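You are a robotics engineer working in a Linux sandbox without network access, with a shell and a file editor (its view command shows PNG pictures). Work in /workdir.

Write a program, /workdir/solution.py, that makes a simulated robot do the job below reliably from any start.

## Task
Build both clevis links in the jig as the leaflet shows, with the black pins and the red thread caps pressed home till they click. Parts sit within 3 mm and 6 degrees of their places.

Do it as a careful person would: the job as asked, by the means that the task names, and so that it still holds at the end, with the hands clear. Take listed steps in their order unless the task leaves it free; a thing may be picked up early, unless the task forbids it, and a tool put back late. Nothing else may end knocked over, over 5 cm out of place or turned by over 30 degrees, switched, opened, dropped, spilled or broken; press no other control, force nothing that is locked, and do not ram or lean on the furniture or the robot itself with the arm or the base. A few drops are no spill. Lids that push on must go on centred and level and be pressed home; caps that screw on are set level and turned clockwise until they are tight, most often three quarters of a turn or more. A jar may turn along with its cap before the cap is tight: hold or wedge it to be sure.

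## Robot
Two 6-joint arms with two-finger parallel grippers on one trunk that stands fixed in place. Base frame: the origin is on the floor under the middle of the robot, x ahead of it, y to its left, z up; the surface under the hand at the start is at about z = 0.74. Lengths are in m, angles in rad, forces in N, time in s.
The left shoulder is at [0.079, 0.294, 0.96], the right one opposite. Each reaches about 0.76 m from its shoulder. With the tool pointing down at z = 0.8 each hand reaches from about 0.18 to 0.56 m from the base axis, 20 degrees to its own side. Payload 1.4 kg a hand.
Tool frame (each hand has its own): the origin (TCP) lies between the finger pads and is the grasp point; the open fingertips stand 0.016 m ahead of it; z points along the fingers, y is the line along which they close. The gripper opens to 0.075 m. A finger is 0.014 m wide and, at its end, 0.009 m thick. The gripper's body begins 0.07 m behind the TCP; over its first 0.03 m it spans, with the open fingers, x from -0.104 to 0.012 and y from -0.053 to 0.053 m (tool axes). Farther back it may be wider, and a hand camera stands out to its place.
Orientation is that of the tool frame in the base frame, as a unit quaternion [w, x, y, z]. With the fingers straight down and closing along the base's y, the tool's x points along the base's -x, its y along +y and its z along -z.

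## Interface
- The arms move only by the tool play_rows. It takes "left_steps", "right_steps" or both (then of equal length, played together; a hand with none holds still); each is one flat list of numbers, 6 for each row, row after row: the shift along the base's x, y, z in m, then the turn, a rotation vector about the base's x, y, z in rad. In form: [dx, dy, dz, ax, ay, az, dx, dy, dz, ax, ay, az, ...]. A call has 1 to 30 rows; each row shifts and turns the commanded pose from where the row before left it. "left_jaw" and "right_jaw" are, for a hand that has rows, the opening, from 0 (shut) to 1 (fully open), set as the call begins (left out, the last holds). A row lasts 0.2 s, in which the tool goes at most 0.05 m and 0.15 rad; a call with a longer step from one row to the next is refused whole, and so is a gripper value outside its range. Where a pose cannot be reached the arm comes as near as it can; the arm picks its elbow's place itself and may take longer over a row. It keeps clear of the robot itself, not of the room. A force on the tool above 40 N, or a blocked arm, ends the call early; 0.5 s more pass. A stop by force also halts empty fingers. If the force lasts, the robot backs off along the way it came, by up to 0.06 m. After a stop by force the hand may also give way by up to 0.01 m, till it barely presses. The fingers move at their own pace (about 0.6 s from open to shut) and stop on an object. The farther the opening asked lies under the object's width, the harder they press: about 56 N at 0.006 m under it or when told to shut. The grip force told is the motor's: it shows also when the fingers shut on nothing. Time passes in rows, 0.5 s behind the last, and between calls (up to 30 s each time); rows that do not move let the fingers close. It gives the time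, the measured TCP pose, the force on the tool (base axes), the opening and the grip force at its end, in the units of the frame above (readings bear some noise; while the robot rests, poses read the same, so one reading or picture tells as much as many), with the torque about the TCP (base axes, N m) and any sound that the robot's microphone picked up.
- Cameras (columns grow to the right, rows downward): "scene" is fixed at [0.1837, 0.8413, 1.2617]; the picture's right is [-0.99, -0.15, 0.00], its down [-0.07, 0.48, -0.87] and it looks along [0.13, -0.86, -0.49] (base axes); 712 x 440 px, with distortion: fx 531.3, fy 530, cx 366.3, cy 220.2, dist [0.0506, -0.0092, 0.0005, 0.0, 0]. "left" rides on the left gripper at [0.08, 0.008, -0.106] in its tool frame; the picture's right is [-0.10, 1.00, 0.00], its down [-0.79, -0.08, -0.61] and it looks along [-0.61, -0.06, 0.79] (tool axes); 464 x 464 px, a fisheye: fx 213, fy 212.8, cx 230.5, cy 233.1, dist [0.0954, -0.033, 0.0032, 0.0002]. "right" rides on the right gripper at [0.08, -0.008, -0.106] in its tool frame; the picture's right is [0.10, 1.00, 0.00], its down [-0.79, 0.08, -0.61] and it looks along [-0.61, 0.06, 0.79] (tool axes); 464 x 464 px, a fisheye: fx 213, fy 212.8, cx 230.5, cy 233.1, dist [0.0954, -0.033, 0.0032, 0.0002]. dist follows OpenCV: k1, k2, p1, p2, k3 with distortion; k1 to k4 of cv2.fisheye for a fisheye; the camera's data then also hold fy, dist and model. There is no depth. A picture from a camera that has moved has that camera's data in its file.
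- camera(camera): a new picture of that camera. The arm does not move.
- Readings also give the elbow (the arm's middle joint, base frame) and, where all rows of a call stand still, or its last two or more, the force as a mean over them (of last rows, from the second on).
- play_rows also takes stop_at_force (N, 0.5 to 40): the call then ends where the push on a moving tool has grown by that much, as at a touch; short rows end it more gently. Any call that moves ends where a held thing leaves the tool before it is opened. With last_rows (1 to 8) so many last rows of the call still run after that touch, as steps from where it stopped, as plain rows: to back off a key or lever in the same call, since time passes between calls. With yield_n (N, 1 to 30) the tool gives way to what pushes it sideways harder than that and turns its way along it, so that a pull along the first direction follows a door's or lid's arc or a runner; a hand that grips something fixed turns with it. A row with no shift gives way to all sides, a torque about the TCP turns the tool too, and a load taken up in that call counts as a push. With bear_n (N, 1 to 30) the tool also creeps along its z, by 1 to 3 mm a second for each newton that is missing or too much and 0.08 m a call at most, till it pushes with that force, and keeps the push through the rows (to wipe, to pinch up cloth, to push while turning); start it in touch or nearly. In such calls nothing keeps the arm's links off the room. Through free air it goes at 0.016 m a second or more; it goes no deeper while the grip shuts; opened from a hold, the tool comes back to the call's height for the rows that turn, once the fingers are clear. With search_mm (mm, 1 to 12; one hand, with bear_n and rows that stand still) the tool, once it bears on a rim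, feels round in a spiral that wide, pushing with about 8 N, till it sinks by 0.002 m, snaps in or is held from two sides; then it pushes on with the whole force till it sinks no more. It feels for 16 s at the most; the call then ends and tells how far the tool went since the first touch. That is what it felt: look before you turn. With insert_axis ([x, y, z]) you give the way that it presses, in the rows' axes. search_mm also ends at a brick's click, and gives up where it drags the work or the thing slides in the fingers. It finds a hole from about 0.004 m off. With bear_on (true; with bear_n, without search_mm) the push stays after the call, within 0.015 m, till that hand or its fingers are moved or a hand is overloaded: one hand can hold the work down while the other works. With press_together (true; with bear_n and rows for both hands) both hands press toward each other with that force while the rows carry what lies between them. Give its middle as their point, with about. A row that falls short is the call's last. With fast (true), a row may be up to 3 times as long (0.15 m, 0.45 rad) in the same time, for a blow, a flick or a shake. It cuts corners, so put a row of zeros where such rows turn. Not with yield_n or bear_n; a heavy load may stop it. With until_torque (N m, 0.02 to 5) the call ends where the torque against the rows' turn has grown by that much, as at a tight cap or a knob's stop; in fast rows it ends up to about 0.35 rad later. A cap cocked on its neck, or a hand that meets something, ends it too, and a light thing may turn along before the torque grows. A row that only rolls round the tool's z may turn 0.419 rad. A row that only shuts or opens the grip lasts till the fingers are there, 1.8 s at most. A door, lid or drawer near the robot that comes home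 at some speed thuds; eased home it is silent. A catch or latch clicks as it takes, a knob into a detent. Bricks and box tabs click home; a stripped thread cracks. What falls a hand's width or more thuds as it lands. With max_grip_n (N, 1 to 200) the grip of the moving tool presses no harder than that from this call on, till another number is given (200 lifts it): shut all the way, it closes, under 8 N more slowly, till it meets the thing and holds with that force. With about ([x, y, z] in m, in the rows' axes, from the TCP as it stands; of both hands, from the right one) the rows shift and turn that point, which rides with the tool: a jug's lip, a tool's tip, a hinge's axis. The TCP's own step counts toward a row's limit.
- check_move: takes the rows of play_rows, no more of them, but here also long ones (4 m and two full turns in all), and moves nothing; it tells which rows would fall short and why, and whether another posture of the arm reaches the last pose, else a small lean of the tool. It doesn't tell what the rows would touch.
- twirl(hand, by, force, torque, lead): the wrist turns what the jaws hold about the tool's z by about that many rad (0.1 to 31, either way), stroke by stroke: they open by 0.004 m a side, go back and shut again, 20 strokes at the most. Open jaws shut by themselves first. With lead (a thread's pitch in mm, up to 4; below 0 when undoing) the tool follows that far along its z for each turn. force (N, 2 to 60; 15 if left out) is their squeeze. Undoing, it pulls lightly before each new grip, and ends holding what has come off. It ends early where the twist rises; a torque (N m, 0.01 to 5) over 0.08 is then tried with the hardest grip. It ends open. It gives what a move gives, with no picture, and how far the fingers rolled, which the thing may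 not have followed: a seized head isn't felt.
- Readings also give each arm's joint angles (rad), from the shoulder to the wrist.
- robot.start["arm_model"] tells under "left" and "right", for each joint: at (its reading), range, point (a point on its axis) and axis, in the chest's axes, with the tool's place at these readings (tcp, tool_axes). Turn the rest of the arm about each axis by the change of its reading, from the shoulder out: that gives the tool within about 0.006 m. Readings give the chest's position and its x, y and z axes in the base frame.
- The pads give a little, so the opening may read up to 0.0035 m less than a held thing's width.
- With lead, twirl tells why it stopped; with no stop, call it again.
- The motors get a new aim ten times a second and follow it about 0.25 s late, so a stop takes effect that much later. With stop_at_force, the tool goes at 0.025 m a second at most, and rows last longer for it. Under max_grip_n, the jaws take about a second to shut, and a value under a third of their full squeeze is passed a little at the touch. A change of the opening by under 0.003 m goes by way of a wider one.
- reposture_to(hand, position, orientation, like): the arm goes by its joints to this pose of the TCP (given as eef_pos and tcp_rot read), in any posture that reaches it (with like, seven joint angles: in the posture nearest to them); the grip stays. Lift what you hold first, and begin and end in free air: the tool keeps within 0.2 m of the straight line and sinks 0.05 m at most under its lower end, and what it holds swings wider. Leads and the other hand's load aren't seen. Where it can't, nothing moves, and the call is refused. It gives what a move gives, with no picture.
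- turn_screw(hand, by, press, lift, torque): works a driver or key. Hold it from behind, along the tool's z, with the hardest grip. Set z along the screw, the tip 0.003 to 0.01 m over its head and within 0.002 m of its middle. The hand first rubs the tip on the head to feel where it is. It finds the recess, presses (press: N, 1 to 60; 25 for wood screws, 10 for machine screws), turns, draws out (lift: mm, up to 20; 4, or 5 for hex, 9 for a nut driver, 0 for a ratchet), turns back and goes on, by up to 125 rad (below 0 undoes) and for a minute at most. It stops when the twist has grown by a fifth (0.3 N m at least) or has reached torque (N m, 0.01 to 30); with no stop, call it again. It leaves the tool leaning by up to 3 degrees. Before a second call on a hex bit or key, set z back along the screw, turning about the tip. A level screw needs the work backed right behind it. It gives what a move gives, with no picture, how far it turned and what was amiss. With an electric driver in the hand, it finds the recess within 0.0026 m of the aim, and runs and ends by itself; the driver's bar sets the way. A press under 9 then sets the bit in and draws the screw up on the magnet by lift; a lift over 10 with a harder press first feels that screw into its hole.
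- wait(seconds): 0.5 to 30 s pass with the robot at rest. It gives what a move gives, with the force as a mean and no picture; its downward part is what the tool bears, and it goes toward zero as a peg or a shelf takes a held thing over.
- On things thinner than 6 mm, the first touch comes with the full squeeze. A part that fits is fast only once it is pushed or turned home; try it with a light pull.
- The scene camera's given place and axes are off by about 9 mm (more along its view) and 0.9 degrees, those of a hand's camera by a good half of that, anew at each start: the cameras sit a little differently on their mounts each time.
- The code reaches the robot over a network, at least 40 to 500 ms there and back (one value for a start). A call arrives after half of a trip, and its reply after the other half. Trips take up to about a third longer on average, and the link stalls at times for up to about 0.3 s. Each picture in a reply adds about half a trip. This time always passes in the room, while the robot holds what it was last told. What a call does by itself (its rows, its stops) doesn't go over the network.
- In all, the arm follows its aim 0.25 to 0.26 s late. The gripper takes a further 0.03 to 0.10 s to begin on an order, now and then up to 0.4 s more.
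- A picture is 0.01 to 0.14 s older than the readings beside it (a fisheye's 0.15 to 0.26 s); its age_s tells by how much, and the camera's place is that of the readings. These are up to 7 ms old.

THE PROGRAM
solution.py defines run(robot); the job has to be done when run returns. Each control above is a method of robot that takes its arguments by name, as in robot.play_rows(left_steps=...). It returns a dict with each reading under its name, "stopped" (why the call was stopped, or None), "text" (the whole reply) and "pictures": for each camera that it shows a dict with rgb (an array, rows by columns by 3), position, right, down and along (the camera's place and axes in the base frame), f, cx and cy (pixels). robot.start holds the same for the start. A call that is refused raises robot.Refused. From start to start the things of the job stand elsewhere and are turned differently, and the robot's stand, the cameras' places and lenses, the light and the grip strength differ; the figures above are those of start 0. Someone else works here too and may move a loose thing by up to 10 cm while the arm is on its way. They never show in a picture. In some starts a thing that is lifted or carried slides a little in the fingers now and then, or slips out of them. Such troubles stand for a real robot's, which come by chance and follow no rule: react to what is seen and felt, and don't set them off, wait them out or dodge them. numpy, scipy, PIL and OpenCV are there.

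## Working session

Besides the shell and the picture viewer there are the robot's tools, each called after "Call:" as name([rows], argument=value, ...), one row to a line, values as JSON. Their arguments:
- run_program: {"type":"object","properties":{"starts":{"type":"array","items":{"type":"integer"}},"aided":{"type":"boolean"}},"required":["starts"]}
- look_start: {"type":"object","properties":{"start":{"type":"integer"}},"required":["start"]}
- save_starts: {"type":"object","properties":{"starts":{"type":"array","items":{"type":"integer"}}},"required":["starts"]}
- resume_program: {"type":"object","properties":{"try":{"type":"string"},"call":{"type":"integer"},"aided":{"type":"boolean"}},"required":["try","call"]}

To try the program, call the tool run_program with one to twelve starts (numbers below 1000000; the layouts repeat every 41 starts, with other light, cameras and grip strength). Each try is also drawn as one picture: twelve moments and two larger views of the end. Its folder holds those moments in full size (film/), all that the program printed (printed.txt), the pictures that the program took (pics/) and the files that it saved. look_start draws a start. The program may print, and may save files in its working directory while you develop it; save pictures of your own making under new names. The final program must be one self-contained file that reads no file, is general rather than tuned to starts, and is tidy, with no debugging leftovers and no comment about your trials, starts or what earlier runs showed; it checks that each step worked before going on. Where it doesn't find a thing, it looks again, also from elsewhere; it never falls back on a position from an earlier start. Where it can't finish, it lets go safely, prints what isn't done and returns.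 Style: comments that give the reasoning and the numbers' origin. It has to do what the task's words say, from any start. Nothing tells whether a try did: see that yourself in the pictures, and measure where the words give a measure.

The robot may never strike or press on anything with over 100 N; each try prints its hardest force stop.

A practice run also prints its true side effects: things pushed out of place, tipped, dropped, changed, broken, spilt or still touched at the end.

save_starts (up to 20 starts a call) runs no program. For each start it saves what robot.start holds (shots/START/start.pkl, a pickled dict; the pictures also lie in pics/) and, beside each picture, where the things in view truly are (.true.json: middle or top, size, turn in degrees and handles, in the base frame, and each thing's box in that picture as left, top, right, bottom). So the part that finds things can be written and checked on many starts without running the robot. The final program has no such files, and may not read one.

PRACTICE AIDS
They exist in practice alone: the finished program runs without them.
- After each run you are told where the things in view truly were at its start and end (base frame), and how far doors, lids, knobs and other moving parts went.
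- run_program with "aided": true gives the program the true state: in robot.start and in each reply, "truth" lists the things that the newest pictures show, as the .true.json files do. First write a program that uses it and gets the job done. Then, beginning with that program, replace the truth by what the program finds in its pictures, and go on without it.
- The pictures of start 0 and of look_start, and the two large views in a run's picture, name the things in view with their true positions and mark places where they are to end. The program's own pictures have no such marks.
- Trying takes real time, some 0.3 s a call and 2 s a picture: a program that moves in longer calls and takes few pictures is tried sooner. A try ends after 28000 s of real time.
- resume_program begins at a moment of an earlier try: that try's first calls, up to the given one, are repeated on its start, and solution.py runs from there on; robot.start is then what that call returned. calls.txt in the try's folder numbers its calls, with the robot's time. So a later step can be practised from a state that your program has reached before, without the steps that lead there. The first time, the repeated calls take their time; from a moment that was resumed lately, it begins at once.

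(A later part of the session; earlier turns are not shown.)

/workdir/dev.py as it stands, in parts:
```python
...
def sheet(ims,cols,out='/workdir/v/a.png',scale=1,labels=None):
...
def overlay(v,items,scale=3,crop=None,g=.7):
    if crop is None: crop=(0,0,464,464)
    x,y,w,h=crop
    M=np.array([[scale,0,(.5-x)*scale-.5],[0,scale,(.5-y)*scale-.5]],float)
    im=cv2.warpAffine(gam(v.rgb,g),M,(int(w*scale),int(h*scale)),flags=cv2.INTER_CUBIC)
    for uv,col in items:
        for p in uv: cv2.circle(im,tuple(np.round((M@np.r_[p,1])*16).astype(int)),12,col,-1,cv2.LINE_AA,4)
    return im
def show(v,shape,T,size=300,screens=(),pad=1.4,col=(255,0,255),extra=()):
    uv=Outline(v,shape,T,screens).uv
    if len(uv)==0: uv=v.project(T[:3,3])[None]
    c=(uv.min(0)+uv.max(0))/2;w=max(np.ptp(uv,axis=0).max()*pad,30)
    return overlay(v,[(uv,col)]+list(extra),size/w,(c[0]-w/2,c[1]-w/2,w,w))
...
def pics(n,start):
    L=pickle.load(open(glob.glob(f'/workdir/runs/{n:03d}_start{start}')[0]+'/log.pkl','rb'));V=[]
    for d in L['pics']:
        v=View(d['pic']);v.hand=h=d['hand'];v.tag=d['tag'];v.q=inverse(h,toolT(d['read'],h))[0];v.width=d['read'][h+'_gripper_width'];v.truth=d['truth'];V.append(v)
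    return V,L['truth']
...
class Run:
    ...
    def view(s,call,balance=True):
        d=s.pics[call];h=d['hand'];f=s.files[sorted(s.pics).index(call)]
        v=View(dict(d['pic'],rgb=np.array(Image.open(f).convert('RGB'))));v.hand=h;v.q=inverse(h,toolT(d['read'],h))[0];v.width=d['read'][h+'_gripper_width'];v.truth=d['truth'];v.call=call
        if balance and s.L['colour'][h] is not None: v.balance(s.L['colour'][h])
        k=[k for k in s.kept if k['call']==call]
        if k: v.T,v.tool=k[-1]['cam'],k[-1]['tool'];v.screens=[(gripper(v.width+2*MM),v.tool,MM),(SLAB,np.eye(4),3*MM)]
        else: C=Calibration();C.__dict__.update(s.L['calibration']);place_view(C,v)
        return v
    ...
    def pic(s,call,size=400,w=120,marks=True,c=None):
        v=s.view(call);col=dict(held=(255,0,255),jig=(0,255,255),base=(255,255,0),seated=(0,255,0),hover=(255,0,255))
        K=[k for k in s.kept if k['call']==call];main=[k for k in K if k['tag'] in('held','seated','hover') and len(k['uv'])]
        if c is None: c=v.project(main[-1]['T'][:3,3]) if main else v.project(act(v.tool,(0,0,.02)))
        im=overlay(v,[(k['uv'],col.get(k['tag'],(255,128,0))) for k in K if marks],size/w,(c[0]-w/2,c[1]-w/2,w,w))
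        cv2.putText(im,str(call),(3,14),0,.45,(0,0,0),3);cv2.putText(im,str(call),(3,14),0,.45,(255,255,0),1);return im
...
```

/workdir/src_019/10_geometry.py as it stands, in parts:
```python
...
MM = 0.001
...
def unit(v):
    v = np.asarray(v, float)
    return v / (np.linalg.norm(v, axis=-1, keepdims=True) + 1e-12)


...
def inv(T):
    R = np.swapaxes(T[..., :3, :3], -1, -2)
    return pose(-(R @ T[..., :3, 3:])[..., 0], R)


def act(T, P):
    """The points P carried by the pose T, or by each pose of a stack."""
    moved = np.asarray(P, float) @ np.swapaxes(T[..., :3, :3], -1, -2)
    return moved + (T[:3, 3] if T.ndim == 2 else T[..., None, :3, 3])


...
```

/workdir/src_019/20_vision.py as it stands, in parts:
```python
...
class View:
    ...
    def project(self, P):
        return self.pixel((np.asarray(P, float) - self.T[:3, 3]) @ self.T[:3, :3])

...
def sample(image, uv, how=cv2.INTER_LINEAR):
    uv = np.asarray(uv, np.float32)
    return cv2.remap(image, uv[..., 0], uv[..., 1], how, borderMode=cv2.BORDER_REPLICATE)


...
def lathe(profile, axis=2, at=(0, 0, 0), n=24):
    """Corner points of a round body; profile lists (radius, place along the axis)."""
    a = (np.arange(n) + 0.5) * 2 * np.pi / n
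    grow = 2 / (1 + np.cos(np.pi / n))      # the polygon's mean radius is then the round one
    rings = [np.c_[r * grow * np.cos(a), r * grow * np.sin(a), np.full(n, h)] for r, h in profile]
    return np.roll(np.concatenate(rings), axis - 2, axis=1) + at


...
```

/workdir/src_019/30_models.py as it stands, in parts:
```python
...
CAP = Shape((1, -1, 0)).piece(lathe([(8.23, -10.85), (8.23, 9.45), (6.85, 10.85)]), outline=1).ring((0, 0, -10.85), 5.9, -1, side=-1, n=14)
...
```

```bash
cd /workdir; ./lg 19 12 620 902 'jig m|settle|held|line_up| 24\. |base m0.00|rack|lookout' | cut -c1-130 | head -120
```

```text
 624 1179 TEXT ['heard: snap']
 624 1179 press 6 [ 0.75 -0.82 0.85 -0.08 -0.2 -0.05] ['snap']
 627 1182 HOME ('pin', 'blue', 1)
 627 1182 MOVE ('cap', 'blue', 1) right cost 1.2 w16 [ 0.41 -0.31 0.75] 0/0/0 direct
 629 1188 first [ 1.23 0.2 -0.01 -0.01 0.36 -0.5 ] True
 632 1192 hover [-0.25 0.09 -1.31 -0.01 0.3 0.04] m0.96 s0.81 l111
 632 1192 hover [-0.31 0.36 -2.04 -0.07 -0.06 0.11] m0.72 s0.62 l126
 641 1211 TROUBLE the fingers do not get down to the cap
 646 1216 spot cap [ 410.94 -308.64 752. ] c0.92 m1.00 s0.80 False
 646 1216 search cap [ 0.41 -0.31 0.75] right ['cap', 'cap', 'cap', 'cap']
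 646 1216 MOVE ('cap', 'green', 1) right cost 0.8 w16 [ 0.41 -0.27 0.75] 0/0/0 direct
 648 1223 first [ 2.32 1.32 -0.01 -0. 0.23 -0.28] True
 651 1227 hover [-0.27 0.07 -1.4 -0. 0.19 0.04] m0.93 s0.81 l119
 651 1227 hover [-0.24 0.96 -1.75 -0.05 -0.15 0.07] m0.73 s0.59 l141
 655 1234 width 15.10 16.50 [ 0.42 0. -0.82 0. 0.13 -0. ]
 657 1235 SLID? [-0.19 0.01 -0.11 0.47 -5.2 0.1 ] m0.57>0.70 s0.44>0.48
 659 1240 base m0.79 l383 [-0.18 -0.99 0.04 0.13 -0.1 0.76] fork
 662 1243 base m0.83 l372 [ 0.54 -0.42 -0.16 -0.05 -0.07 0.36] fork
 662 1243 GAUGE gap 0.0 dip 0.86 [-2.92 1.33 -0.05]
 665 1248 base m0.82 l375 [-0.16 -1.28 0.04 0.02 -0.08 0.88] fork
 667 1251 base m0.81 l365 [ 0.42 -0.63 -0.09 -0.01 -0.13 0.37] fork
 669 1254 base m0.82 l365 [-0.13 -0.43 0.01 -0.03 0. 0.52] fork
 670 1256 advance [ 0. 0. 12.] [ 1.47 -0.5 18.51] []
 670 1256 BLOCKED [ 1.47 -0.5 18.51] [1. 0.06 0. ]
 673 1260 base m0.82 l373 [-0.24 -0.64 -0.05 -0.03 -0.18 -0.24] fork
 675 1263 SLID? [-1.17 0.09 0.87 -0.19 -4.28 -0.63] m0.69>0.81 s0.53>0.53
 675 1263 base m0.81 l365 [-0.33 -0.32 -0.04 -0.05 0.07 -0.14] fork
 677 1266 base m0.82 l371 [-0.34 -0.36 -0.03 -0.03 -0.02 -0.07] fork
 679 1270 SLID? [-1.05 0.14 0.88 -0.37 -5.21 -0.26] m0.73>0.90 s0.54>0.56
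 679 1270 base m0.85 l372 [-0.45 -0.3 -0.03 -0.04 0.14 -0.19] fork
 680 1272 advance [ 0. 0. 12.] [ 0.79 -0.77 18.95] []
 680 1272 BLOCKED [ 0.79 -0.77 18.95] [1. 0.06 0. ]
 683 1276 base m0.84 l371 [-0.55 -0.2 -0.04 -0.07 0.08 -0.47] fork
 685 1279 SLID? [-1.02 0.07 0.92 -0.35 -5.03 0.06] m0.72>0.87 s0.55>0.54
 685 1279 base m0.80 l367 [-0.53 -0.13 -0.02 -0.01 0.03 -0.62] fork
 687 1283 base m0.82 l375 [-0.52 -0.26 -0. -0.08 0.01 -0.5 ] fork
 689 1286 base m0.82 l380 [-0.66 -0.03 -0.03 -0.01 0.06 -0.62] fork
 690 1288 advance [-1. -0.06 12. ] [ 0.74 -0.37 19.09] []
 690 1288 BLOCKED [ 0.74 -0.37 19.09] [1. 0.06 0. ]
 693 1292 base m0.86 l372 [-0.36 -0.28 -0.06 -0.05 -0.1 -0.42] fork
 695 1296 base m0.85 l377 [-0.79 -0.48 0.05 -0.04 0.05 -0.01] fork
 697 1299 base m0.79 l385 [-0.64 -0.24 -0.05 -0.03 -0.04 -0.37] fork
 698 1301 advance [ 1. 0.06 12. ] [ 2.84 -0.37 19.51] []
 698 1301 BLOCKED [ 2.84 -0.37 19.51] [1. 0.06 0. ]
 702 1305 base m0.71 l389 [-0.68 -0.27 0.04 -0.07 -0.07 -0.42] fork
 702 1305 GAUGE gap 0.5 dip 0.85 [0.85 0.34 0.16]
 705 1309 base m0.83 l381 [-0.65 -0.24 -0.02 -0.03 0.01 -0.46] fork
 706 1312 advance [ 0. 0. 12.] [ 1.62 -0.33 19.16] []
 706 1312 BLOCKED [ 1.62 -0.33 19.16] [1. 0.06 0. ]
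 709 1316 base m0.73 l384 [-0.64 -0.13 -0.02 -0.06 -0.07 -0.59] fork
 711 1319 base m0.77 l385 [-0.73 -0.18 0.02 -0.03 -0.13 -0.63] fork
 713 1322 base m0.82 l379 [-0.65 -0.25 -0.02 -0.04 0.06 -0.51] fork
 715 1325 base m0.82 l376 [-0.67 -0.3 -0.02 -0.03 0.11 -0.5 ] fork
 716 1328 advance [ 0.05 -0.9 12. ] [ 1.05 -1.71 19.96] []
 716 1328 BLOCKED [ 1.05 -1.71 19.96] [1. 0.06 0. ]
 719 1332 base m0.82 l372 [-0.51 -0.15 -0.05 -0.03 0.1 -0.51] fork
 721 1335 base m0.85 l370 [-0.33 -0.51 -0.05 -0.01 -0.02 -0.33] fork
 723 1338 base m0.84 l378 [-0.48 -0.33 -0.05 -0.03 0.05 -0.48] fork
 724 1340 advance [-0.05 0.9 12. ] [ 1.3 0.3 19.36] []
 724 1340 BLOCKED [ 1.3 0.3 19.36] [1. 0.06 0. ]
 727 1344 base m0.85 l379 [-0.64 -0.21 -0.06 -0.03 0.08 -0.53] fork
 729 1348 SLID? [-0.65 0.06 0.47 -0.03 -4.08 -0.37] m0.68>0.77 s0.49>0.49
 729 1348 base m0.82 l370 [-0.48 -0.21 -0.05 0.01 0.16 -0.57] fork
 731 1351 base m0.85 l385 [-0.68 -0.14 -0.02 -0.03 0.05 -0.54] fork
 733 1354 base m0.81 l379 [-0.61 -0.22 -0.06 -0.03 0.12 -0.5 ] fork
 734 1356 advance [-2. -0.12 12. ] [-1.06 -1.18 19.53] []
 734 1356 BLOCKED [-1.06 -1.18 19.53] [1. 0.06 0. ]
 737 1360 base m0.76 l379 [-0.58 -0.15 0.01 -0.05 -0.11 -0.55] fork
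 738 1362 advance [ 2. 0.13 12. ] [ 2.65 -0.81 19.64] []
 738 1362 BLOCKED [ 2.65 -0.81 19.64] [1. 0.06 0. ]
 741 1366 base m0.82 l371 [-0.52 -0.21 -0.05 -0.02 0.11 -0.67] fork
 743 1370 base m0.84 l383 [-0.77 -0.13 -0.01 -0.03 0.07 -0.56] fork
 745 1373 base m0.85 l375 [-0.58 -0.2 -0.06 -0.02 0.14 -0.56] fork
 746 1375 advance [ 0. 0. 12.] [ 1.53 -0.45 19.6 ] []
 746 1375 BLOCKED [ 1.53 -0.45 19.6 ] [1. 0.06 0. ]
 747 1376 TROUBLE the cap does not go in
 757 1392 spot cap [ 414.86 -268.86 752. ] c0.94 m1.00 s0.79 False
 757 1392 search cap [ 0.41 -0.27 0.75] right ['cap', 'cap', 'cap', 'cap']
 757 1392 MOVE ('cap', 'green', -1) right cost 0.8 w16 [ 0.41 -0.35 0.75] 0/0/-1 direct
 759 1400 first [ 3.07 -1.11 -0.01 -0.03 0.31 -0.03] True
 762 1404 hover [-0.18 0.04 -1.04 -0.04 0.27 0.01] m0.78 s0.71 l148
 762 1404 hover [-1.35 -0.7 -3.08 -0.08 0.3 -0.21] m1.00 s0.79 l92
 766 1411 width 17.60 16.50 [-0.05 0. -0.8 -0. -0.04 0. ]
 772 1422 width 15.50 16.50 [ 0.08 0. 2.87 -0. -0.04 -0. ]
 774 1423 SLID? [-0.68 0.39 0.04 -0.56 0.81 -1.05] m0.53>0.60 s0.42>0.41
 776 1428 base m0.92 l19 [-0.04 -0.29 0.01 0. -0.01 -1.12] fork
 779 1430 GAUGE gap 0.1 dip 0.81 [ 0.35 1.79 -0.24]
 785 1440 advance [ 0. 0. 12.] [ 0.11 -1.29 11.56] []
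 786 1442 advance [0. 0. 4.] [-0.09 -1.98 8.51] []
 787 1443 advance [0 0 2] [-0.24 -1.99 8.17] []
 788 1445 advance [0 0 2] [-0.26 -1.71 8.35] []
 789 1446 advance [0 0 2] [-0.37 -1.64 8.15] []
 790 1448 press 5 [-2.21 -5.71 0.62 -1.05 0.11 -0.42] []
 791 1449 press 8 [-2.1 -4.81 0.71 -0.97 0.19 -0.42] []
 792 1451 press 11 [-2.03 -3.93 0.72 -0.81 0.03 -0.43] []
 795 1455 PUSH right -1/0/-10 20.00
 797 1459 base m0.73 l261 [-0.65 -0.37 -0.02 -0.03 -0.01 0.27] fork
 801 1470 TEXT ['heard: snap']
 804 1472 HOME ('cap', 'green', -1)
 804 1472 MOVE ('cap', 'blue', -1) right cost 0.9 w16 [ 0.41 -0.31 0.75] 0/0/-1 direct
 806 1478 first [-0.26 -0.86 -0.01 -0.05 0.5 0.45] True
 809 1482 hover [-0.21 0.05 -1.05 -0.05 0.46 0.04] m0.76 s0.70 l146
 809 1482 hover [-1.24 1.4 -2.71 -0.11 0.5 -0.09] m1.00 s0.80 l100
 813 1489 width 15.30 16.50 [-0.53 -0. -0.4 -0. -0.14 0. ]
 820 1498 GAUGE gap -0.8 dip 0.80 [ 0.35 0.48 -0.69]
 826 1508 advance [ 0. 0. 12.] [-0.01 -0.92 10.99] []
 827 1509 advance [0. 0. 4.] [-0.1 -1.55 7.2 ] []
 828 1511 advance [0 0 2] [-0.13 -1.6 7.02] []
 829 1512 advance [0 0 2] [ 0.1 -1.41 7.03] []
 830 1514 advance [0 0 2] [ 0.2 -1.41 6.93] []
 831 1515 press 5 [-1.67 -4.61 0.14 -0.83 -0.02 -0.39] []
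 832 1517 press 8 [-1.79 -3.64 0.34 -0.6 -0.09 -0.31] []
 833 1518 press 11 [-1.81 -2.77 0.73 -0.28 -0.1 -0.23] []
 836 1522 PUSH right -1/0/0 20.00
 838 1526 base m0.76 l274 [-0.59 0.17 -0. 0.11 0.01 -0.1 ] fork
 843 1538 TEXT ['heard: snap']
 843 1538 press 5 [ 0.51 -1.59 1.94 -0.2 0.08 0.22] ['snap']
 846 1541 HOME ('cap', 'blue', -1)
 846 1541 MOVE ('cap', 'blue', 1) left cost 4.2 w16 [ 0.41 -0.23 0.75] 0/-20/29 direct
 849 1549 first [ 1.56 0.6 -0.01 -0. 0.09 0.57] True
```

```bash
cd /workdir; export OMP_NUM_THREADS=1; python3 - <<'EOF'
exec(open('/workdir/dev.py').read())
R=Run(19,12)
for c in sorted(R.pics):
    if 651<=c<=746 or 774<=c<=784 or 866<c:
        t=[t for t in R.pics[c]['truth'] if 'red' in t['name'] and (t['centre'][1]>-.2)]
        K=[k for k in R.kept if k['call']==c and k['tag']=='held'];J=[k for k in R.kept if k['call']==c and k['tag']=='jig']
        if K and J:
            rel=inv(J[-1]['T'])@K[-1]['T']
            print(c,'est',rel[:3,3]*1000,'axis',rel[:3,2],'true',[(np.array(x['centre'])-(.295,-.05,.752))*1000 for x in t][-1:], [x['yaw'] for x in t][-1:])
sheet([R.pic(c,330,80,m) for m in(0,1) for c in(657,669,675,733)],4)
EOF
```

```text
659 est [-45.21 122.77   9.87] axis [0.   1.   0.03] true [array([-46., 122.,   9.])] [0.0]
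662 est [-43.2  124.39   8.24] axis [-0.01  1.   -0.  ] true [array([-44., 123.,   8.])] [1.0]
665 est [-41.97 120.12  10.95] axis [-0.01  1.   -0.01] true [array([-42., 120.,   9.])] [1.0]
667 est [-42.22 120.78  10.61] axis [-0.    1.    0.01] true [array([-43., 120.,  10.])] [1.0]
669 est [-40.42 119.35  11.94] axis [-0.01  1.   -0.  ] true [array([-40., 119.,  11.])] [1.0]
673 est [-41.06 119.11   9.57] axis [-0.  1. -0.] true [array([-41., 119.,   9.])] [1.0]
675 est [-39.16 121.41  14.43] axis [-0.    1.    0.01] true [array([-39., 121.,  14.])] [0.0]
677 est [-40.15 118.85  11.04] axis [ 0.    1.   -0.01] true [array([-40., 118.,  11.])] [0.0]
679 est [-39.55 120.81  13.24] axis [0.01 1.   0.01] true [array([-39., 120.,  13.])] [0.0]
683 est [-39.87 119.59  12.37] axis [-0.    1.   -0.01] true [array([-40., 119.,  12.])] [0.0]
685 est [-38.33 120.16  14.04] axis [0.01 1.   0.  ] true [array([-38., 120.,  13.])] [0.0]
687 est [-39.24 119.03  11.95] axis [ 0.01  1.   -0.  ] true [array([-39., 118.,  11.])] [0.0]
689 est [-38.69 119.1   13.7 ] axis [ 0.01  1.   -0.  ] true [array([-38., 119.,  13.])] [0.0]
693 est [-40.3  120.22  10.48] axis [0.01 1.   0.  ] true [array([-40., 120.,  10.])] [0.0]
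695 est [-38.74 119.3   12.69] axis [ 0.01  1.   -0.  ] true [array([-39., 119.,  11.])] [0.0]
697 est [-39.75 120.47  10.42] axis [-0.    1.    0.01] true [array([-40., 120.,  10.])] [0.0]
702 est [-37.77 122.81   8.75] axis [0.01 1.   0.01] true [array([-38., 122.,   8.])] [0.0]
705 est [-39.3  118.76  11.87] axis [ 0.  1. -0.] true [array([-39., 118.,  11.])] [0.0]
709 est [-38.68 118.64  10.11] axis [ 0.01  1.   -0.  ] true [array([-39., 118.,  10.])] [0.0]
711 est [-37.91 118.75  11.07] axis [0.01 1.   0.  ] true [array([-38., 118.,  11.])] [0.0]
713 est [-39.06 118.87  10.65] axis [0.01 1.   0.  ] true [array([-39., 118.,  10.])] [0.0]
715 est [-38.33 120.04  11.74] axis [0.01 1.   0.01] true [array([-38., 119.,  12.])] [0.0]
719 est [-38.97 119.31  13.54] axis [ 0.01  1.   -0.  ] true [array([-39., 118.,  13.])] [0.0]
721 est [-40.47 120.06  11.25] axis [ 0.01  1.   -0.01] true [array([-41., 119.,  11.])] [0.0]
723 est [-40.1  118.84  11.36] axis [ 0.01  1.   -0.  ] true [array([-40., 118.,  11.])] [0.0]
727 est [-39.81 118.59  12.99] axis [ 0.01  1.   -0.  ] true [array([-40., 118.,  13.])] [0.0]
729 est [-38.16 121.34  15.83] axis [ 0.01  1.   -0.  ] true [array([-38., 120.,  16.])] [0.0]
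731 est [-39.35 117.62  12.22] axis [ 0.01  1.   -0.  ] true [array([-39., 117.,  12.])] [0.0]
733 est [-39.82 119.57  13.9 ] axis [0.01 1.   0.01] true [array([-40., 119.,  14.])] [0.0]
737 est [-39.06 119.41   9.84] axis [ 0.01  1.   -0.01] true [array([-39., 119.,  10.])] [0.0]
741 est [-38.34 120.33  12.36] axis [0.01 1.   0.  ] true [array([-38., 119.,  13.])] [0.0]
743 est [-38.66 119.63  12.51] axis [0.01 1.   0.  ] true [array([-39., 119.,  12.])] [0.0]
745 est [-39.44 119.78  11.95] axis [ 0.01  1.   -0.  ] true [array([-40., 119.,  12.])] [0.0]
776 est [ -43.31 -122.97   14.73] axis [ 0. -1.  0.] true [] []
779 est [ -39.73 -119.97    8.3 ] axis [ 0.01 -1.   -0.  ] true [] []
782 est [ -40.73 -118.14   12.13] axis [-0.01 -1.   -0.  ] true [] []
784 est [ -40.41 -118.85   12.02] axis [ 0. -1.  0.] true [] []
868 est [ 40.15 132.15  11.46] axis [0. 1. 0.] true [array([  40., -111.,   12.])] [0.0]
872 est [ 39.42 132.27  11.82] axis [-0.01  1.    0.  ] true [array([  40., -111.,   12.])] [0.0]
```

View /workdir/v/a.png

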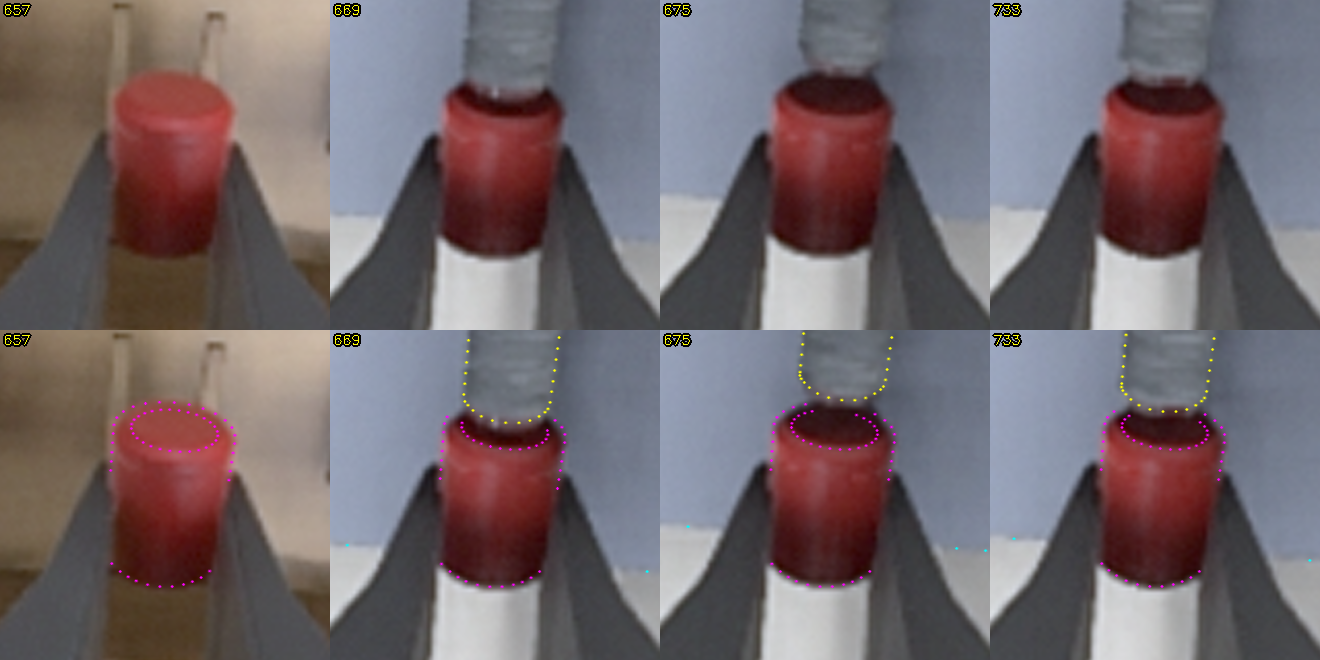

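```bash
cd /workdir; export OMP_NUM_THREADS=1; for s in 3 7 12 16 19 20; do echo == $s; grep "MOVE ('cap" runs/019_start$s/log.txt | cut -c1-130; done; python3 - <<'EOF'
exec(open('/workdir/dev.py').read())
ims=[];lab=[]
for st in (3,7,12,16,20):
  R=Run(19,st);last=None
  for k in R.kept:
    if k['name']=='cap' and k['tag'] in('hover','held'):
        d=unit(k['cam'][:3,3]-k['T'][:3,3])@k['T'][:3,2]
        if d<-.2 and (last is None or k['call']>last+8):
            last=k['call'];v=R.view(k['call']);ims.append(show(v,CAP,k['T'],160,col=(0,255,0)) if 0 else overlay(v,[],160/60,(*(v.project(k['T'][:3,3])-30),60,60)));lab.append('%d/%d %.1f'%(st,k['call'],d))
print(len(ims));sheet(ims[:32],8,labels=lab)
EOF
```

```text
== 3
 613 1139 MOVE ('cap', 'blue', -1) right cost 1.1 w16 [ 0.49 -0.25 0.76] -2/0/0 direct
 658 1223 MOVE ('cap', 'green', -1) right cost 0.8 w16 [ 0.49 -0.17 0.75] -1/0/0 direct
 702 1303 MOVE ('cap', 'blue', 1) left cost 3.3 w16 [ 0.5 -0.13 0.75] -2/0/40 direct
 748 1388 MOVE ('cap', 'green', 1) right cost 7.1 w16 [ 0.49 -0.21 0.75] -2/0/0 via [ 0.38 -0.22 0.75]
 769 1456 MOVE ('cap', 'green', 1) right cost 1.4 w16 [ 0.38 -0.22 0.75] 90/0/15 direct
== 7
 508  950 MOVE ('cap', 'blue', -1) right cost 0.8 w16 [ 0.49 -0.23 0.76] -1/0/0 direct
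 554 1035 MOVE ('cap', 'green', -1) right cost 0.8 w16 [ 0.49 -0.31 0.76] -1/0/0 direct
 595 1106 MOVE ('cap', 'blue', 1) right cost 6.2 w16 [ 0.5 -0.2 0.76] -2/0/0 via [ 0.38 -0.22 0.75]
 617 1174 MOVE ('cap', 'green', 1) right cost 0.9 w16 [ 0.38 -0.22 0.75] 90/0/0 direct
 699 1315 MOVE ('cap', 'blue', 1) right cost 6.2 w16 [ 0.49 -0.27 0.76] -1/0/0 via [ 0.38 -0.22 0.75]
 717 1375 MOVE ('cap', 'blue', 1) right cost 1.2 w16 [ 0.38 -0.22 0.75] 90/0/15 direct
== 12
 627 1182 MOVE ('cap', 'blue', 1) right cost 1.2 w16 [ 0.41 -0.31 0.75] 0/0/0 direct
 646 1216 MOVE ('cap', 'green', 1) right cost 0.8 w16 [ 0.41 -0.27 0.75] 0/0/0 direct
 757 1392 MOVE ('cap', 'green', -1) right cost 0.8 w16 [ 0.41 -0.35 0.75] 0/0/-1 direct
 804 1472 MOVE ('cap', 'blue', -1) right cost 0.9 w16 [ 0.41 -0.31 0.75] 0/0/-1 direct
 846 1541 MOVE ('cap', 'blue', 1) left cost 4.2 w16 [ 0.41 -0.23 0.75] 0/-20/29 direct
 878 1594 MOVE ('cap', 'green', 1) right cost 6.7 w22 [ 0.42 -0.27 0.75] -90/-1/0 via [0.42 0. 0.75]
 898 1658 MOVE ('cap', 'green', 1) right cost 1.4 w16 [0.42 0. 0.75] 0/0/0 direct
== 16
 512 1048 MOVE ('cap', 'blue', 1) right cost 6.6 w22 [ 0.5 -0.26 0.76] -95/0/0 via [ 0.48 -0.04 0.75]
 530 1105 MOVE ('cap', 'blue', 1) right cost 6.4 w22 [ 0.51 -0.21 0.76] 82/0/0 via [0.47 0.01 0.75]
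 595 1266 MOVE ('cap', 'green', -1) right cost 0.8 w16 [ 0.51 -0.18 0.75] -7/0/0 direct
 637 1348 MOVE ('cap', 'blue', -1) right cost 1.0 w16 [ 0.52 -0.14 0.76] -6/0/12 direct
 664 1398 MOVE ('cap', 'green', 1) right cost 1.1 w16 [0.47 0.01 0.75] 60/0/15 direct
 696 1457 MOVE ('cap', 'blue', 1) left cost 1.4 w16 [ 0.48 -0.04 0.75] 30/-10/0 direct
== 19
 860 1526 MOVE ('cap', 'blue', -1) right cost 0.8 w16 [ 0.51 -0.32 0.76] -25/0/0 direct
 906 1606 MOVE ('cap', 'green', -1) right cost 0.8 w16 [ 0.53 -0.28 0.76] -26/0/0 direct
== 20
 510  873 MOVE ('cap', 'blue', -1) right cost 1.2 w16 [ 0.53 -0.23 0.75] -7/0/0 direct
 550  941 MOVE ('cap', 'green', -1) right cost 1.4 w16 [ 0.54 -0.15 0.75] -7/0/12 direct
 576  981 MOVE ('cap', 'green', 1) left cost 2.6 w16 [ 0.54 -0.12 0.76] -9/-10/40 direct
 614 1043 MOVE ('cap', 'blue', 1) right cost 7.2 w22 [ 0.54 -0.19 0.75] 82/0/0 via [0.52 0.05 0.75]
 635 1108 MOVE ('cap', 'blue', 1) left cost 1.3 w16 [0.52 0.05 0.75] -60/0/12 direct
27
```

View /workdir/v/a.png

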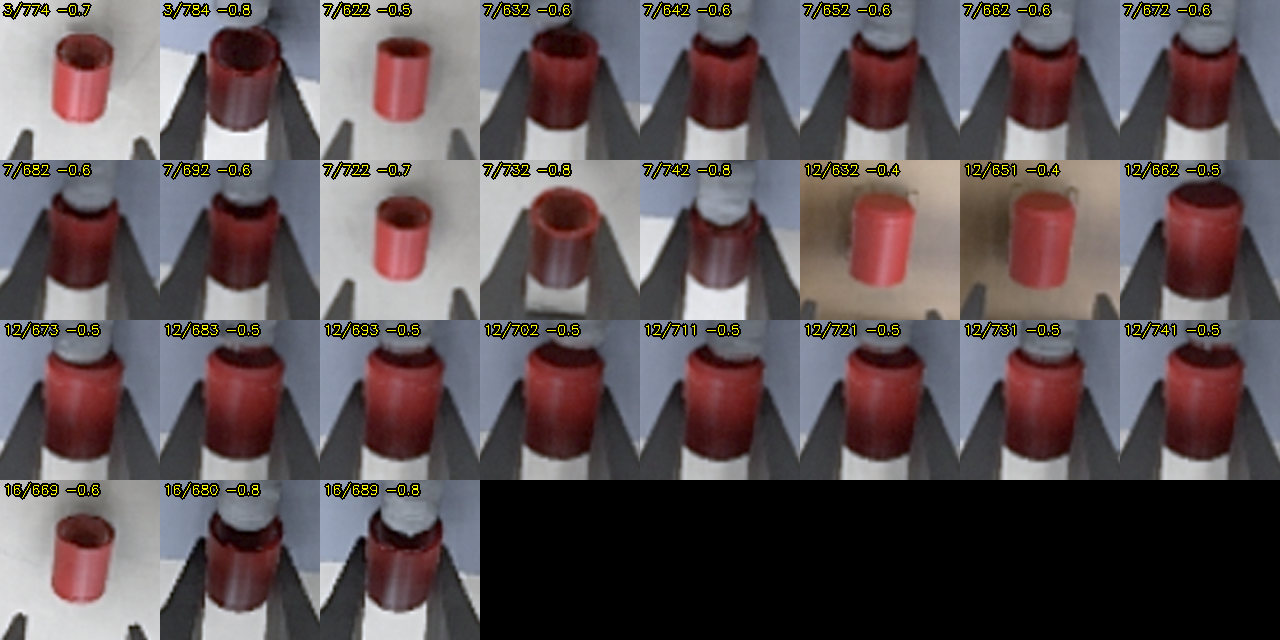

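```bash
cd /workdir; export OMP_NUM_THREADS=1; cat > exp/t45.py <<'EOF'
exec(open('/workdir/dev.py').read())
def ratio(view,T):
    toward=unit(view.T[:3,3]-T[:3,3])@T[:3,2];end=np.sign(toward)*10.85
    h,r=(np.median(sample(view.rgb[...,0].copy(),view.project(act(T,lathe([(r,end)],n=12)*MM))[None])) for r in(3,7))
    return toward,np.log((h+10)/(r+10))
for n,sts in((19,(3,7,11,12,16,19,20)),(17,(7,3))):
  for st in sts:
    R=Run(n,st);out={}
    for k in R.kept:
        if k['name']=='cap' and k['tag']=='hover': out[k['call']]=ratio(R.view(k['call']),k['T'])
    print(n,st,' '.join('%d:%.1f/%.2f'%(c,*v) for c,v in out.items()))
EOF
python3 exp/t45.py; for a in "3 28 44" "3 505 549" "7 175 193" "12 627 641" "19 665 686"; do echo "== $a"; ./lg 19 $a 'jig m|rack|lookout|spot'; done
```

```text
19 3 616:0.1/-0.02 619:0.5/-0.08 660:0.1/-0.01 663:0.5/-0.10 705:0.5/-0.02 708:0.9/-0.13 751:0.1/0.05 754:0.5/-0.14 771:-0.0/0.01 774:-0.7/-0.29
19 7 510:-0.1/0.04 513:0.5/-0.10 556:-0.0/0.07 559:0.5/-0.04 597:0.1/-0.04 600:0.5/-0.18 619:0.3/-0.09 622:-0.5/-0.56 701:-0.1/0.04 704:0.5/-0.09 719:-0.1/-0.03 722:-0.7/-0.42
19 11 686:-0.2/-0.13 689:0.5/-0.10 728:-0.1/-0.05 731:0.5/-0.08 826:-0.2/-0.13 829:0.4/-0.12
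19 12 629:0.2/-0.17 632:-0.4/-0.05 648:0.2/-0.13 651:-0.4/-0.03 759:-0.2/-0.09 762:0.5/-0.08 806:-0.2/-0.16 809:0.5/-0.05 849:0.3/-0.14 852:0.8/-0.12 881:0.0/-0.04 884:0.0/0.04
19 16 514:0.0/0.13 517:0.0/0.01 532:0.4/-0.08 535:-0.0/0.00 597:0.0/0.08 600:0.5/-0.05 639:0.1/0.15 642:0.6/-0.00 666:-0.2/-0.50 669:-0.6/-0.27 699:-0.1/-0.01 702:0.5/-0.27
19 19 862:-0.0/-0.03 865:0.5/-0.04
19 20 512:-0.1/0.00 515:0.5/-0.05 552:0.1/0.01 555:0.6/-0.12 579:0.5/-0.19 582:0.9/-0.07 617:0.4/-0.11 620:-0.1/-0.00 638:0.2/0.06 641:0.7/-0.15
17 7 444:0.5/-0.16 446:0.6/-0.02 493:-0.5/-0.13 495:-0.7/-0.08 587:0.5/-0.11 589:0.7/-0.03 667:0.5/-0.09 669:0.7/-0.07 724:-0.0/0.00 726:-0.0/0.04 740:-0.7/-0.39 742:-0.8/-0.17 762:0.0/0.03 764:0.0/0.02 778:-0.4/-0.36 780:-0.5/-0.44
17 3 
== 3 28 44
  30   43 found ['blue', 'green', 'bush', 'bush', 'bush', 'bush', 'fork', 'fork', 'fork', 'fork', 'pin', 'pin', 'pin', 'pin', 'cap', 'cap', 'cap', 'ca
  30   43 MOVE ('blue', 'blue', 0) left cost 0.4 w18 [0.54 0.05 0.74] -58/1/11 direct
  32   76 first [-0.68 -1.43 -0.05 0.29 0.11 -0.47] True
  35   81 hover [ 1.63 0.06 -2.5 -0.59 -0.57 -0.43] m0.93 s0.84 l521
  35   81 hover [-0.7 -1.29 -0.68 -0.22 -0.03 0.36] m0.85 s0.81 l533
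  38   88 settle [-1.69 0.89 -1.74]
  40   92 settle [ 0.88 -0.9 -1.68]
  42   96 settle [ 1.78 -1.18 -1.78]
  44  100 settle [-3.48 2.17 -1.83]
  44  100 TROUBLE the fingers do not get down to the blue
== 3 505 549
 507  938 PUSH right -60/0/0 29.70
 509  940 base m0.68 l454 [ 0.37 -0.12 -0.01 0.12 0.03 -0.89] blue
 509  940 base m0.76 l259 [-0.3 -0.16 -0.03 -0.03 -0.07 -0.11] fork
 512  948 settle [ 0.08 -0.01 1.18]
 513  950 TEXT ['heard: snap']
 516  954 HOME ('pin', 'blue', -1)
 516  954 MOVE ('pin', 'blue', 1) right cost 6.0 w17 [ 0.75 -0.23 0.76] 20/0/55 via [0.38 0.24 0.76]
 518  961 first [-0.77 0.52 -0.01 -0.01 0.19 -0. ] True
 521  966 hover [ 0.62 -0.13 -0.57 0.01 0.14 0. ] m0.97 s0.82 l160
 521  966 hover [ 1.22 0.75 -3.28 -0.14 0.34 0. ] m0.93 s0.65 l171
 524  972 settle [ 1.2 -0.14 2.46]
 526  976 settle [-1.27 0.14 -2.24]
 528  980 settle [-2.8 -0.26 -3.9 ]
 530  985 settle [1.93 1.05 4.03]
 530  985 TROUBLE the fingers do not get down to the pin
 535  991 search pin [ 0.75 -0.23 0.78] right ['cap', 'cap', 'cap', 'cap', 'pin']
 535  991 MOVE ('pin', 'blue', 1) right cost 6.5 w17 [ 0.75 -0.22 0.76] 10/0/50 via [0.38 0.24 0.76]
 537  998 first [ 1.55 1.41 -0.01 -0.17 0.01 0. ] True
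 540 1002 hover [ 0.96 -0.34 -0.6 -0.05 0.02 -0. ] m1.00 s0.78 l137
 540 1002 hover [ 1.66 -0.93 -2.77 -0.13 -0.08 -0. ] m0.85 s0.67 l171
 543 1009 settle [-1.18 0.85 -2.24]
 545 1014 settle [ 1.51 -0.03 4.66]
 547 1018 settle [-2.21 -0.55 -5.32]
 549 1022 settle [ 1.09 -0.04 3.67]
 549 1022 TROUBLE the fingers do not get down to the pin
== 7 175 193
 175  330 press 2 [-0.33 0.35 3.1 0.38 -0.12 -0.08] []
 179  334 base m0.79 l628 [-0.35 -0.04 0.07 -0.05 0.04 1.62] blue
 179  334 SEATED m0.96 s0.81 l120 [-0.37 -0.3 1.25 -0.39 0.11 0.03] [1.75 1.77]
 179  334 HOME ('bush', 'blue', 1)
 179  334 MOVE ('bush', 'green', 1) right cost 0.0 w20 [ 0.53 -0.37 0.75] 50/0/0 direct
 181  339 first [ 2.5 7.77 -0. 0.04 0.04 -0. ] True
 184  344 hover [ 0.09 -0.09 -0.28 0.05 0.03 0. ] m0.94 s0.80 l132
 184  344 hover [-0.15 -2.48 -3.37 -0.04 0.22 -0. ] m0.83 s0.67 l127
 187  351 settle [ -1.48 -0.41 -11.48]
 189  356 settle [ -3.84 0.12 -11.32]
 191  361 settle [ -3.45 -0.19 -10.98]
 193  366 settle [ -2.83 0.23 -10.72]
 193  366 TROUBLE the fingers do not get down to the bush
== 12 627 641
 627 1182 HOME ('pin', 'blue', 1)
 627 1182 MOVE ('cap', 'blue', 1) right cost 1.2 w16 [ 0.41 -0.31 0.75] 0/0/0 direct
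 629 1188 first [ 1.23 0.2 -0.01 -0.01 0.36 -0.5 ] True
 632 1192 hover [-0.25 0.09 -1.31 -0.01 0.3 0.04] m0.96 s0.81 l111
 632 1192 hover [-0.31 0.36 -2.04 -0.07 -0.06 0.11] m0.72 s0.62 l126
 635 1198 settle [-1.62 0.4 -6.99]
 637 1202 settle [-1.43 0.59 -6.71]
 639 1206 settle [-1.72 0.3 -6.78]
 641 1211 settle [-1.37 0.5 -6.6 ]
 641 1211 TROUBLE the fingers do not get down to the cap
== 19 665 686
 665 1165 advance [ 0. 0. 23.7] [-2.1 1.28 23.31] []
 666 1166 advance [ 0. 0. 13.7] [-1.7 1.58 13.45] []
 667 1168 advance [0 0 2] [-1.18 1.94 1.71] []
 668 1170 TEXT ['heard: snap']
 668 1170 press 5 [-2.27 -0.34 -2.01 0.01 0.51 0.09] ['snap']
 671 1174 HOME ('pin', 'green', 1)
 671 1174 MOVE ('pin', 'blue', 1) left cost 5.5 w17 [0.63 0.04 0.76] -40/0/38 via [0.38 0.22 0.76]
 674 1190 first [-3.94 1.25 -0. 0.06 0.62 -0. ] True
 677 1194 hover [ 0.14 0.02 -0.22 0.04 0.34 0. ] m0.94 s0.78 l168
 677 1194 hover [ 0.92 0.38 -1.68 0.2 0.03 -0. ] m0.99 s0.71 l152
 680 1201 settle [ 1.38 -0.08 2.91]
 682 1205 settle [-2.19 0.92 -2.33]
 684 1210 settle [-0.14 -0.33 -2.88]
 686 1213 settle [ 1.48 -0.88 3.51]
 686 1213 TROUBLE the fingers do not get down to the pin
```

```bash
cd /workdir; export OMP_NUM_THREADS=1; cat > exp/t46.py <<'EOF'
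# truth of one kind near a point through a range of calls: t46 RUN ST FROM TO WORD X Y
exec(open('/workdir/dev.py').read())
n,st,a,b=map(int,sys.argv[1:5]);w=sys.argv[5];p=np.array(list(map(float,sys.argv[6:8])));R=Run(n,st)
for c in sorted(R.pics):
    if a<=c<=b:
        t=sorted([t for t in R.pics[c]['truth'] if w in t['name']],key=lambda t:np.linalg.norm(t['centre'][:2]-p))[:1]
        print(c,[(x['centre'],x['yaw']) for x in t],[(k['tag'],(k['T'][:3,3]*1000).round(1).tolist()) for k in R.kept if k['call']==c and k['tag']!='jig'][-1:])
EOF
python3 exp/t46.py 19 7 179 215 bush .53 -.36; python3 exp/t46.py 19 12 627 646 cap .41 -.31;  ./lg 19 7 193 212 'jig m|rack|lookout'; python3 - <<'EOF'
exec(open('/workdir/dev.py').read())
R=Run(19,7);A=[R.pic(c,330,130) for c in sorted(R.pics) if 181<=c<=184];R=Run(19,12);sheet(A+[R.pic(c,330,130) for c in sorted(R.pics) if 629<=c<=632],4)
EOF
```

```text
179 [([0.53, -0.36, 0.745], 52.0)] [('seated', [396.5, 54.7, 762.3])]
181 [([0.53, -0.36, 0.745], 52.0)] [('hover', [536.1, -366.2, 745.5])]
184 [([0.53, -0.36, 0.745], 52.0)] [('hover', [536.0, -368.7, 742.1])]
198 [([0.53, -0.36, 0.745], 52.0)] []
200 [([0.53, -0.36, 0.745], 52.0)] [('hover', [533.7, -371.9, 745.5])]
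203 [([0.53, -0.36, 0.745], 52.0)] [('hover', [535.1, -370.0, 742.0])]
211 [([0.53, -0.36, 0.762], 50.0)] [('held', [534.5, -369.1, 757.5])]
213 [([0.387, -0.06, 0.764], 72.0)] [('base', [317.8, -5.4, 760.2])]
629 [([0.412, -0.302, 0.754], -90.0)] [('hover', [412.9, -308.6, 754.2])]
632 [([0.412, -0.302, 0.754], -90.0)] [('hover', [412.6, -308.3, 752.1])]
646 [([0.412, -0.302, 0.754], -90.0)] []
 193  366 settle [ -2.83 0.23 -10.72]
 193  366 TROUBLE the fingers do not get down to the bush
 198  373 spot bush [ 534.14 -370.17 748. ] c0.99 m0.84 s0.75 False
 198  373 spot pin [ 520.14 -344.17 775. ] c0.37 m0.55 s0.42 False
 198  373 spot pin [ 554.14 -380.17 775. ] c0.35 m0.25 s0.19 False
 198  373 spot pin [ 540.14 -338.17 750. ] c0.45 m0.53 s0.46 False
 198  373 spot pin [ 574.14 -382.17 750. ] c0.37 m0.28 s0.19 False
 198  373 spot cap [ 572.14 -382.17 752. ] c0.37 m0.19 s0.06 False
 198  373 search bush [ 0.54 -0.37 0.75] right ['fork', 'fork', 'fork', 'fork', 'pin', 'pin', 'pin', 'pin', 'cap', 'cap', 'cap', 'cap', 'bush']
 198  373 MOVE ('bush', 'green', 1) right cost 0.7 w20 [ 0.53 -0.37 0.75] -100/0/10 direct
 200  385 first [ 1.83 -1.32 -0. -0.01 -0.07 -0. ] True
 203  390 hover [ 0.04 0.05 -0.42 -0.01 -0.07 0. ] m1.00 s0.87 l151
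 203  390 hover [ 1.33 1.86 -3.52 -0.5 -0.02 0. ] m0.80 s0.68 l136
 206  396 settle [ 1.87 -0.51 4.84]
 208  400 settle [-0.85 0.01 -0.62]
 209  402 width 18.50 20.00 [-0.02 -0. 0.63 0. 0.07 0. ]
 211  403 held [ 0.94 -0.01 0.51 -0.04 -0.48 -0.02] m0.72 s0.51 l136
```

View /workdir/v/a.png

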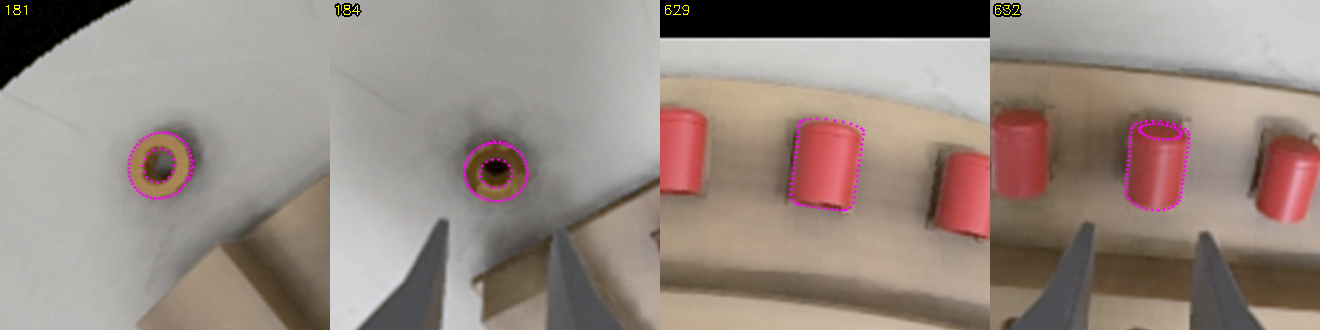

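```bash
cd /workdir; ./lg 19 19 118 200 'jig m|settle|held|line_up| 13\.4\]|rack|lookout|spot' | cut -c1-120 | head -64
```

```text
 118  222 base m0.71 l155 [ 0.05 0.16 -0.03 -0.01 0.07 -0.09] blue
 120  225 base m0.70 l153 [ 0.09 0.17 -0.05 -0.01 0.07 -0.04] blue
 122  228 base m0.61 l153 [-0.01 0.17 -0.03 -0.01 0.04 0.05] blue
 124  232 base m0.70 l157 [ 0.03 0.22 -0.02 -0.02 0.07 0.01] blue
 125  234 advance [0. 0. 1.4] [ 0.75 -1.18 7.58] []
 125  234 BLOCKED [ 0.75 -1.18 7.58] [-1. -0.07 -0. ]
 126  235 advance [ 0.75 -1.18 13.4 ] [ 2.04 -0.08 11.28] []
 128  238 base m0.47 l105 [ 0.15 0.22 -0.04 -0.01 0.11 -0.34] blue
 130  241 base m0.64 l165 [-0.09 0.17 0.03 -0.01 0.04 -0. ] blue
 132  245 base m0.68 l159 [ 0.06 0.13 -0.03 -0.01 0.07 -0.04] blue
 134  248 base m0.63 l104 [ 0.18 0.09 -0.03 -0. 0.13 -0.25] blue
 135  250 advance [1. 0.06 1.4 ] [1.53 0.56 7.3 ] []
 135  250 BLOCKED [1.53 0.56 7.3 ] [-1. -0.06 -0. ]
 136  252 advance [ 1.53 0.56 13.4 ] [ 1.3 0.96 11.49] []
 138  254 base m0.74 l152 [ 0.16 0.11 -0.05 -0.01 0.1 -0.2 ] blue
 140  258 base m0.67 l150 [ 0.02 0.13 -0.02 -0.01 0.05 -0.09] blue
 142  261 base m0.72 l184 [ 0.01 0.22 -0.01 -0.01 0.07 -0.05] blue
 144  264 base m0.53 l126 [-0.12 0.08 0.01 -0.02 0. 0.26] blue
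 145  266 advance [-1. -0.06 1.4 ] [1.49 0.68 7.22] []
 145  266 BLOCKED [1.49 0.68 7.22] [-1. -0.06 -0. ]
 146  268 advance [ 1.49 0.68 13.4 ] [ 2.87 1.59 11.32] []
 149  271 base m0.70 l266 [-0.03 0.17 0.01 -0.01 0.03 -0.06] blue
 149  271 GAUGE gap -0.6 dip 0.83 [ 1.58 -0.5 -1.54]
 152  276 base m0.70 l173 [-0.01 0.23 -0.01 -0.01 0.06 -0.21] blue
 154  279 base m0.58 l126 [ 0.06 0.09 -0.02 -0.01 0.06 -0.49] blue
 156  283 base m0.59 l155 [-0.09 0.12 0. -0.01 0.02 -0.21] blue
 158  286 base m0.57 l119 [ 0.05 0.15 -0.02 -0.01 0.07 -0.33] blue
 159  288 advance [0. 0. 1.4] [ 0.46 -0.36 7.94] []
 159  288 BLOCKED [ 0.46 -0.36 7.94] [-1. -0.08 -0. ]
 160  290 advance [ 0.46 -0.36 13.4 ] [ 1.84 0.64 11.86] []
 162  293 base m0.65 l99 [ 0.18 0.03 -0.03 -0. 0.11 -0.54] blue
 164  296 base m0.75 l152 [ 0.09 0.15 -0.03 -0.01 0.08 -0.4 ] blue
 166  300 base m0.70 l178 [-0.02 0.17 0. -0.01 0.07 -0.26] blue
 168  303 base m0.75 l173 [ 0.03 0.2 -0.02 -0.01 0.08 -0.27] blue
 169  306 advance [-0.06 0.9 1.4 ] [-0.36 -0.06 7.84] []
 169  306 BLOCKED [-0.36 -0.06 7.84] [-1. -0.07 -0. ]
 170  307 advance [-0.36 -0.06 13.4 ] [-0.3 0.75 12.72] []
 172  310 base m0.74 l157 [-0.01 0.24 -0.01 -0.02 0.06 -0.38] blue
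 173  312 advance [ 0.06 -0.9 1.4 ] [-0.38 -0.74 8.01] []
 173  312 BLOCKED [-0.38 -0.74 8.01] [-1. -0.07 -0. ]
 174  314 advance [-0.38 -0.74 13.4 ] [ 0.4 0.59 11.68] []
 176  316 base m0.55 l120 [ 0.09 0.02 -0.02 -0.02 0.08 -0.18] blue
 178  320 base m0.54 l98 [ 0.15 0.03 -0.03 0. 0.11 -0.63] blue
 180  323 base m0.63 l89 [ 0.17 0.05 -0.03 0. 0.11 -0.8 ] blue
 182  326 base m0.70 l158 [-0. 0.21 0. -0.01 0.05 -0.54] blue
 183  329 advance [2. 0.1 1.4] [ 1.78 -0.3 7.79] []
 183  329 BLOCKED [ 1.78 -0.3 7.79] [-1. -0.05 -0. ]
 184  331 advance [ 1.78 -0.3 13.4 ] [ 3.16 -0.64 12.55] []
 186  334 base m0.62 l171 [ 0.01 0.19 -0.01 -0.01 0.06 -0.6 ] blue
 188  337 base m0.74 l156 [ 0.08 0.1 -0.02 -0.01 0.09 -0.58] blue
 190  340 base m0.57 l118 [ 0.17 0.12 -0.03 -0.01 0.11 -0.67] blue
 192  343 base m0.81 l184 [-0.04 0.14 0.01 -0.01 0.07 -0.62] blue
 193  346 advance [-2. -0.12 1.4 ] [-3.72 -1.92 8.41] []
 193  346 BLOCKED [-3.72 -1.92 8.41] [-1. -0.06 -0. ]
 194  347 advance [-3.72 -1.92 13.4 ] [-5.39 -3.84 16.85] []
 196  350 base m0.65 l146 [ 0.01 0.11 -0.03 -0.01 0.04 -0.71] blue
 197  352 advance [0. 0. 1.4] [0.75 0.01 8.08] []
 197  352 BLOCKED [0.75 0.01 8.08] [-1. -0.07 -0. ]
 198  354 advance [ 0.75 0.01 13.4 ] [ 1.47 2.45 11.15] []
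 198  354 TROUBLE the bush does not go in
```

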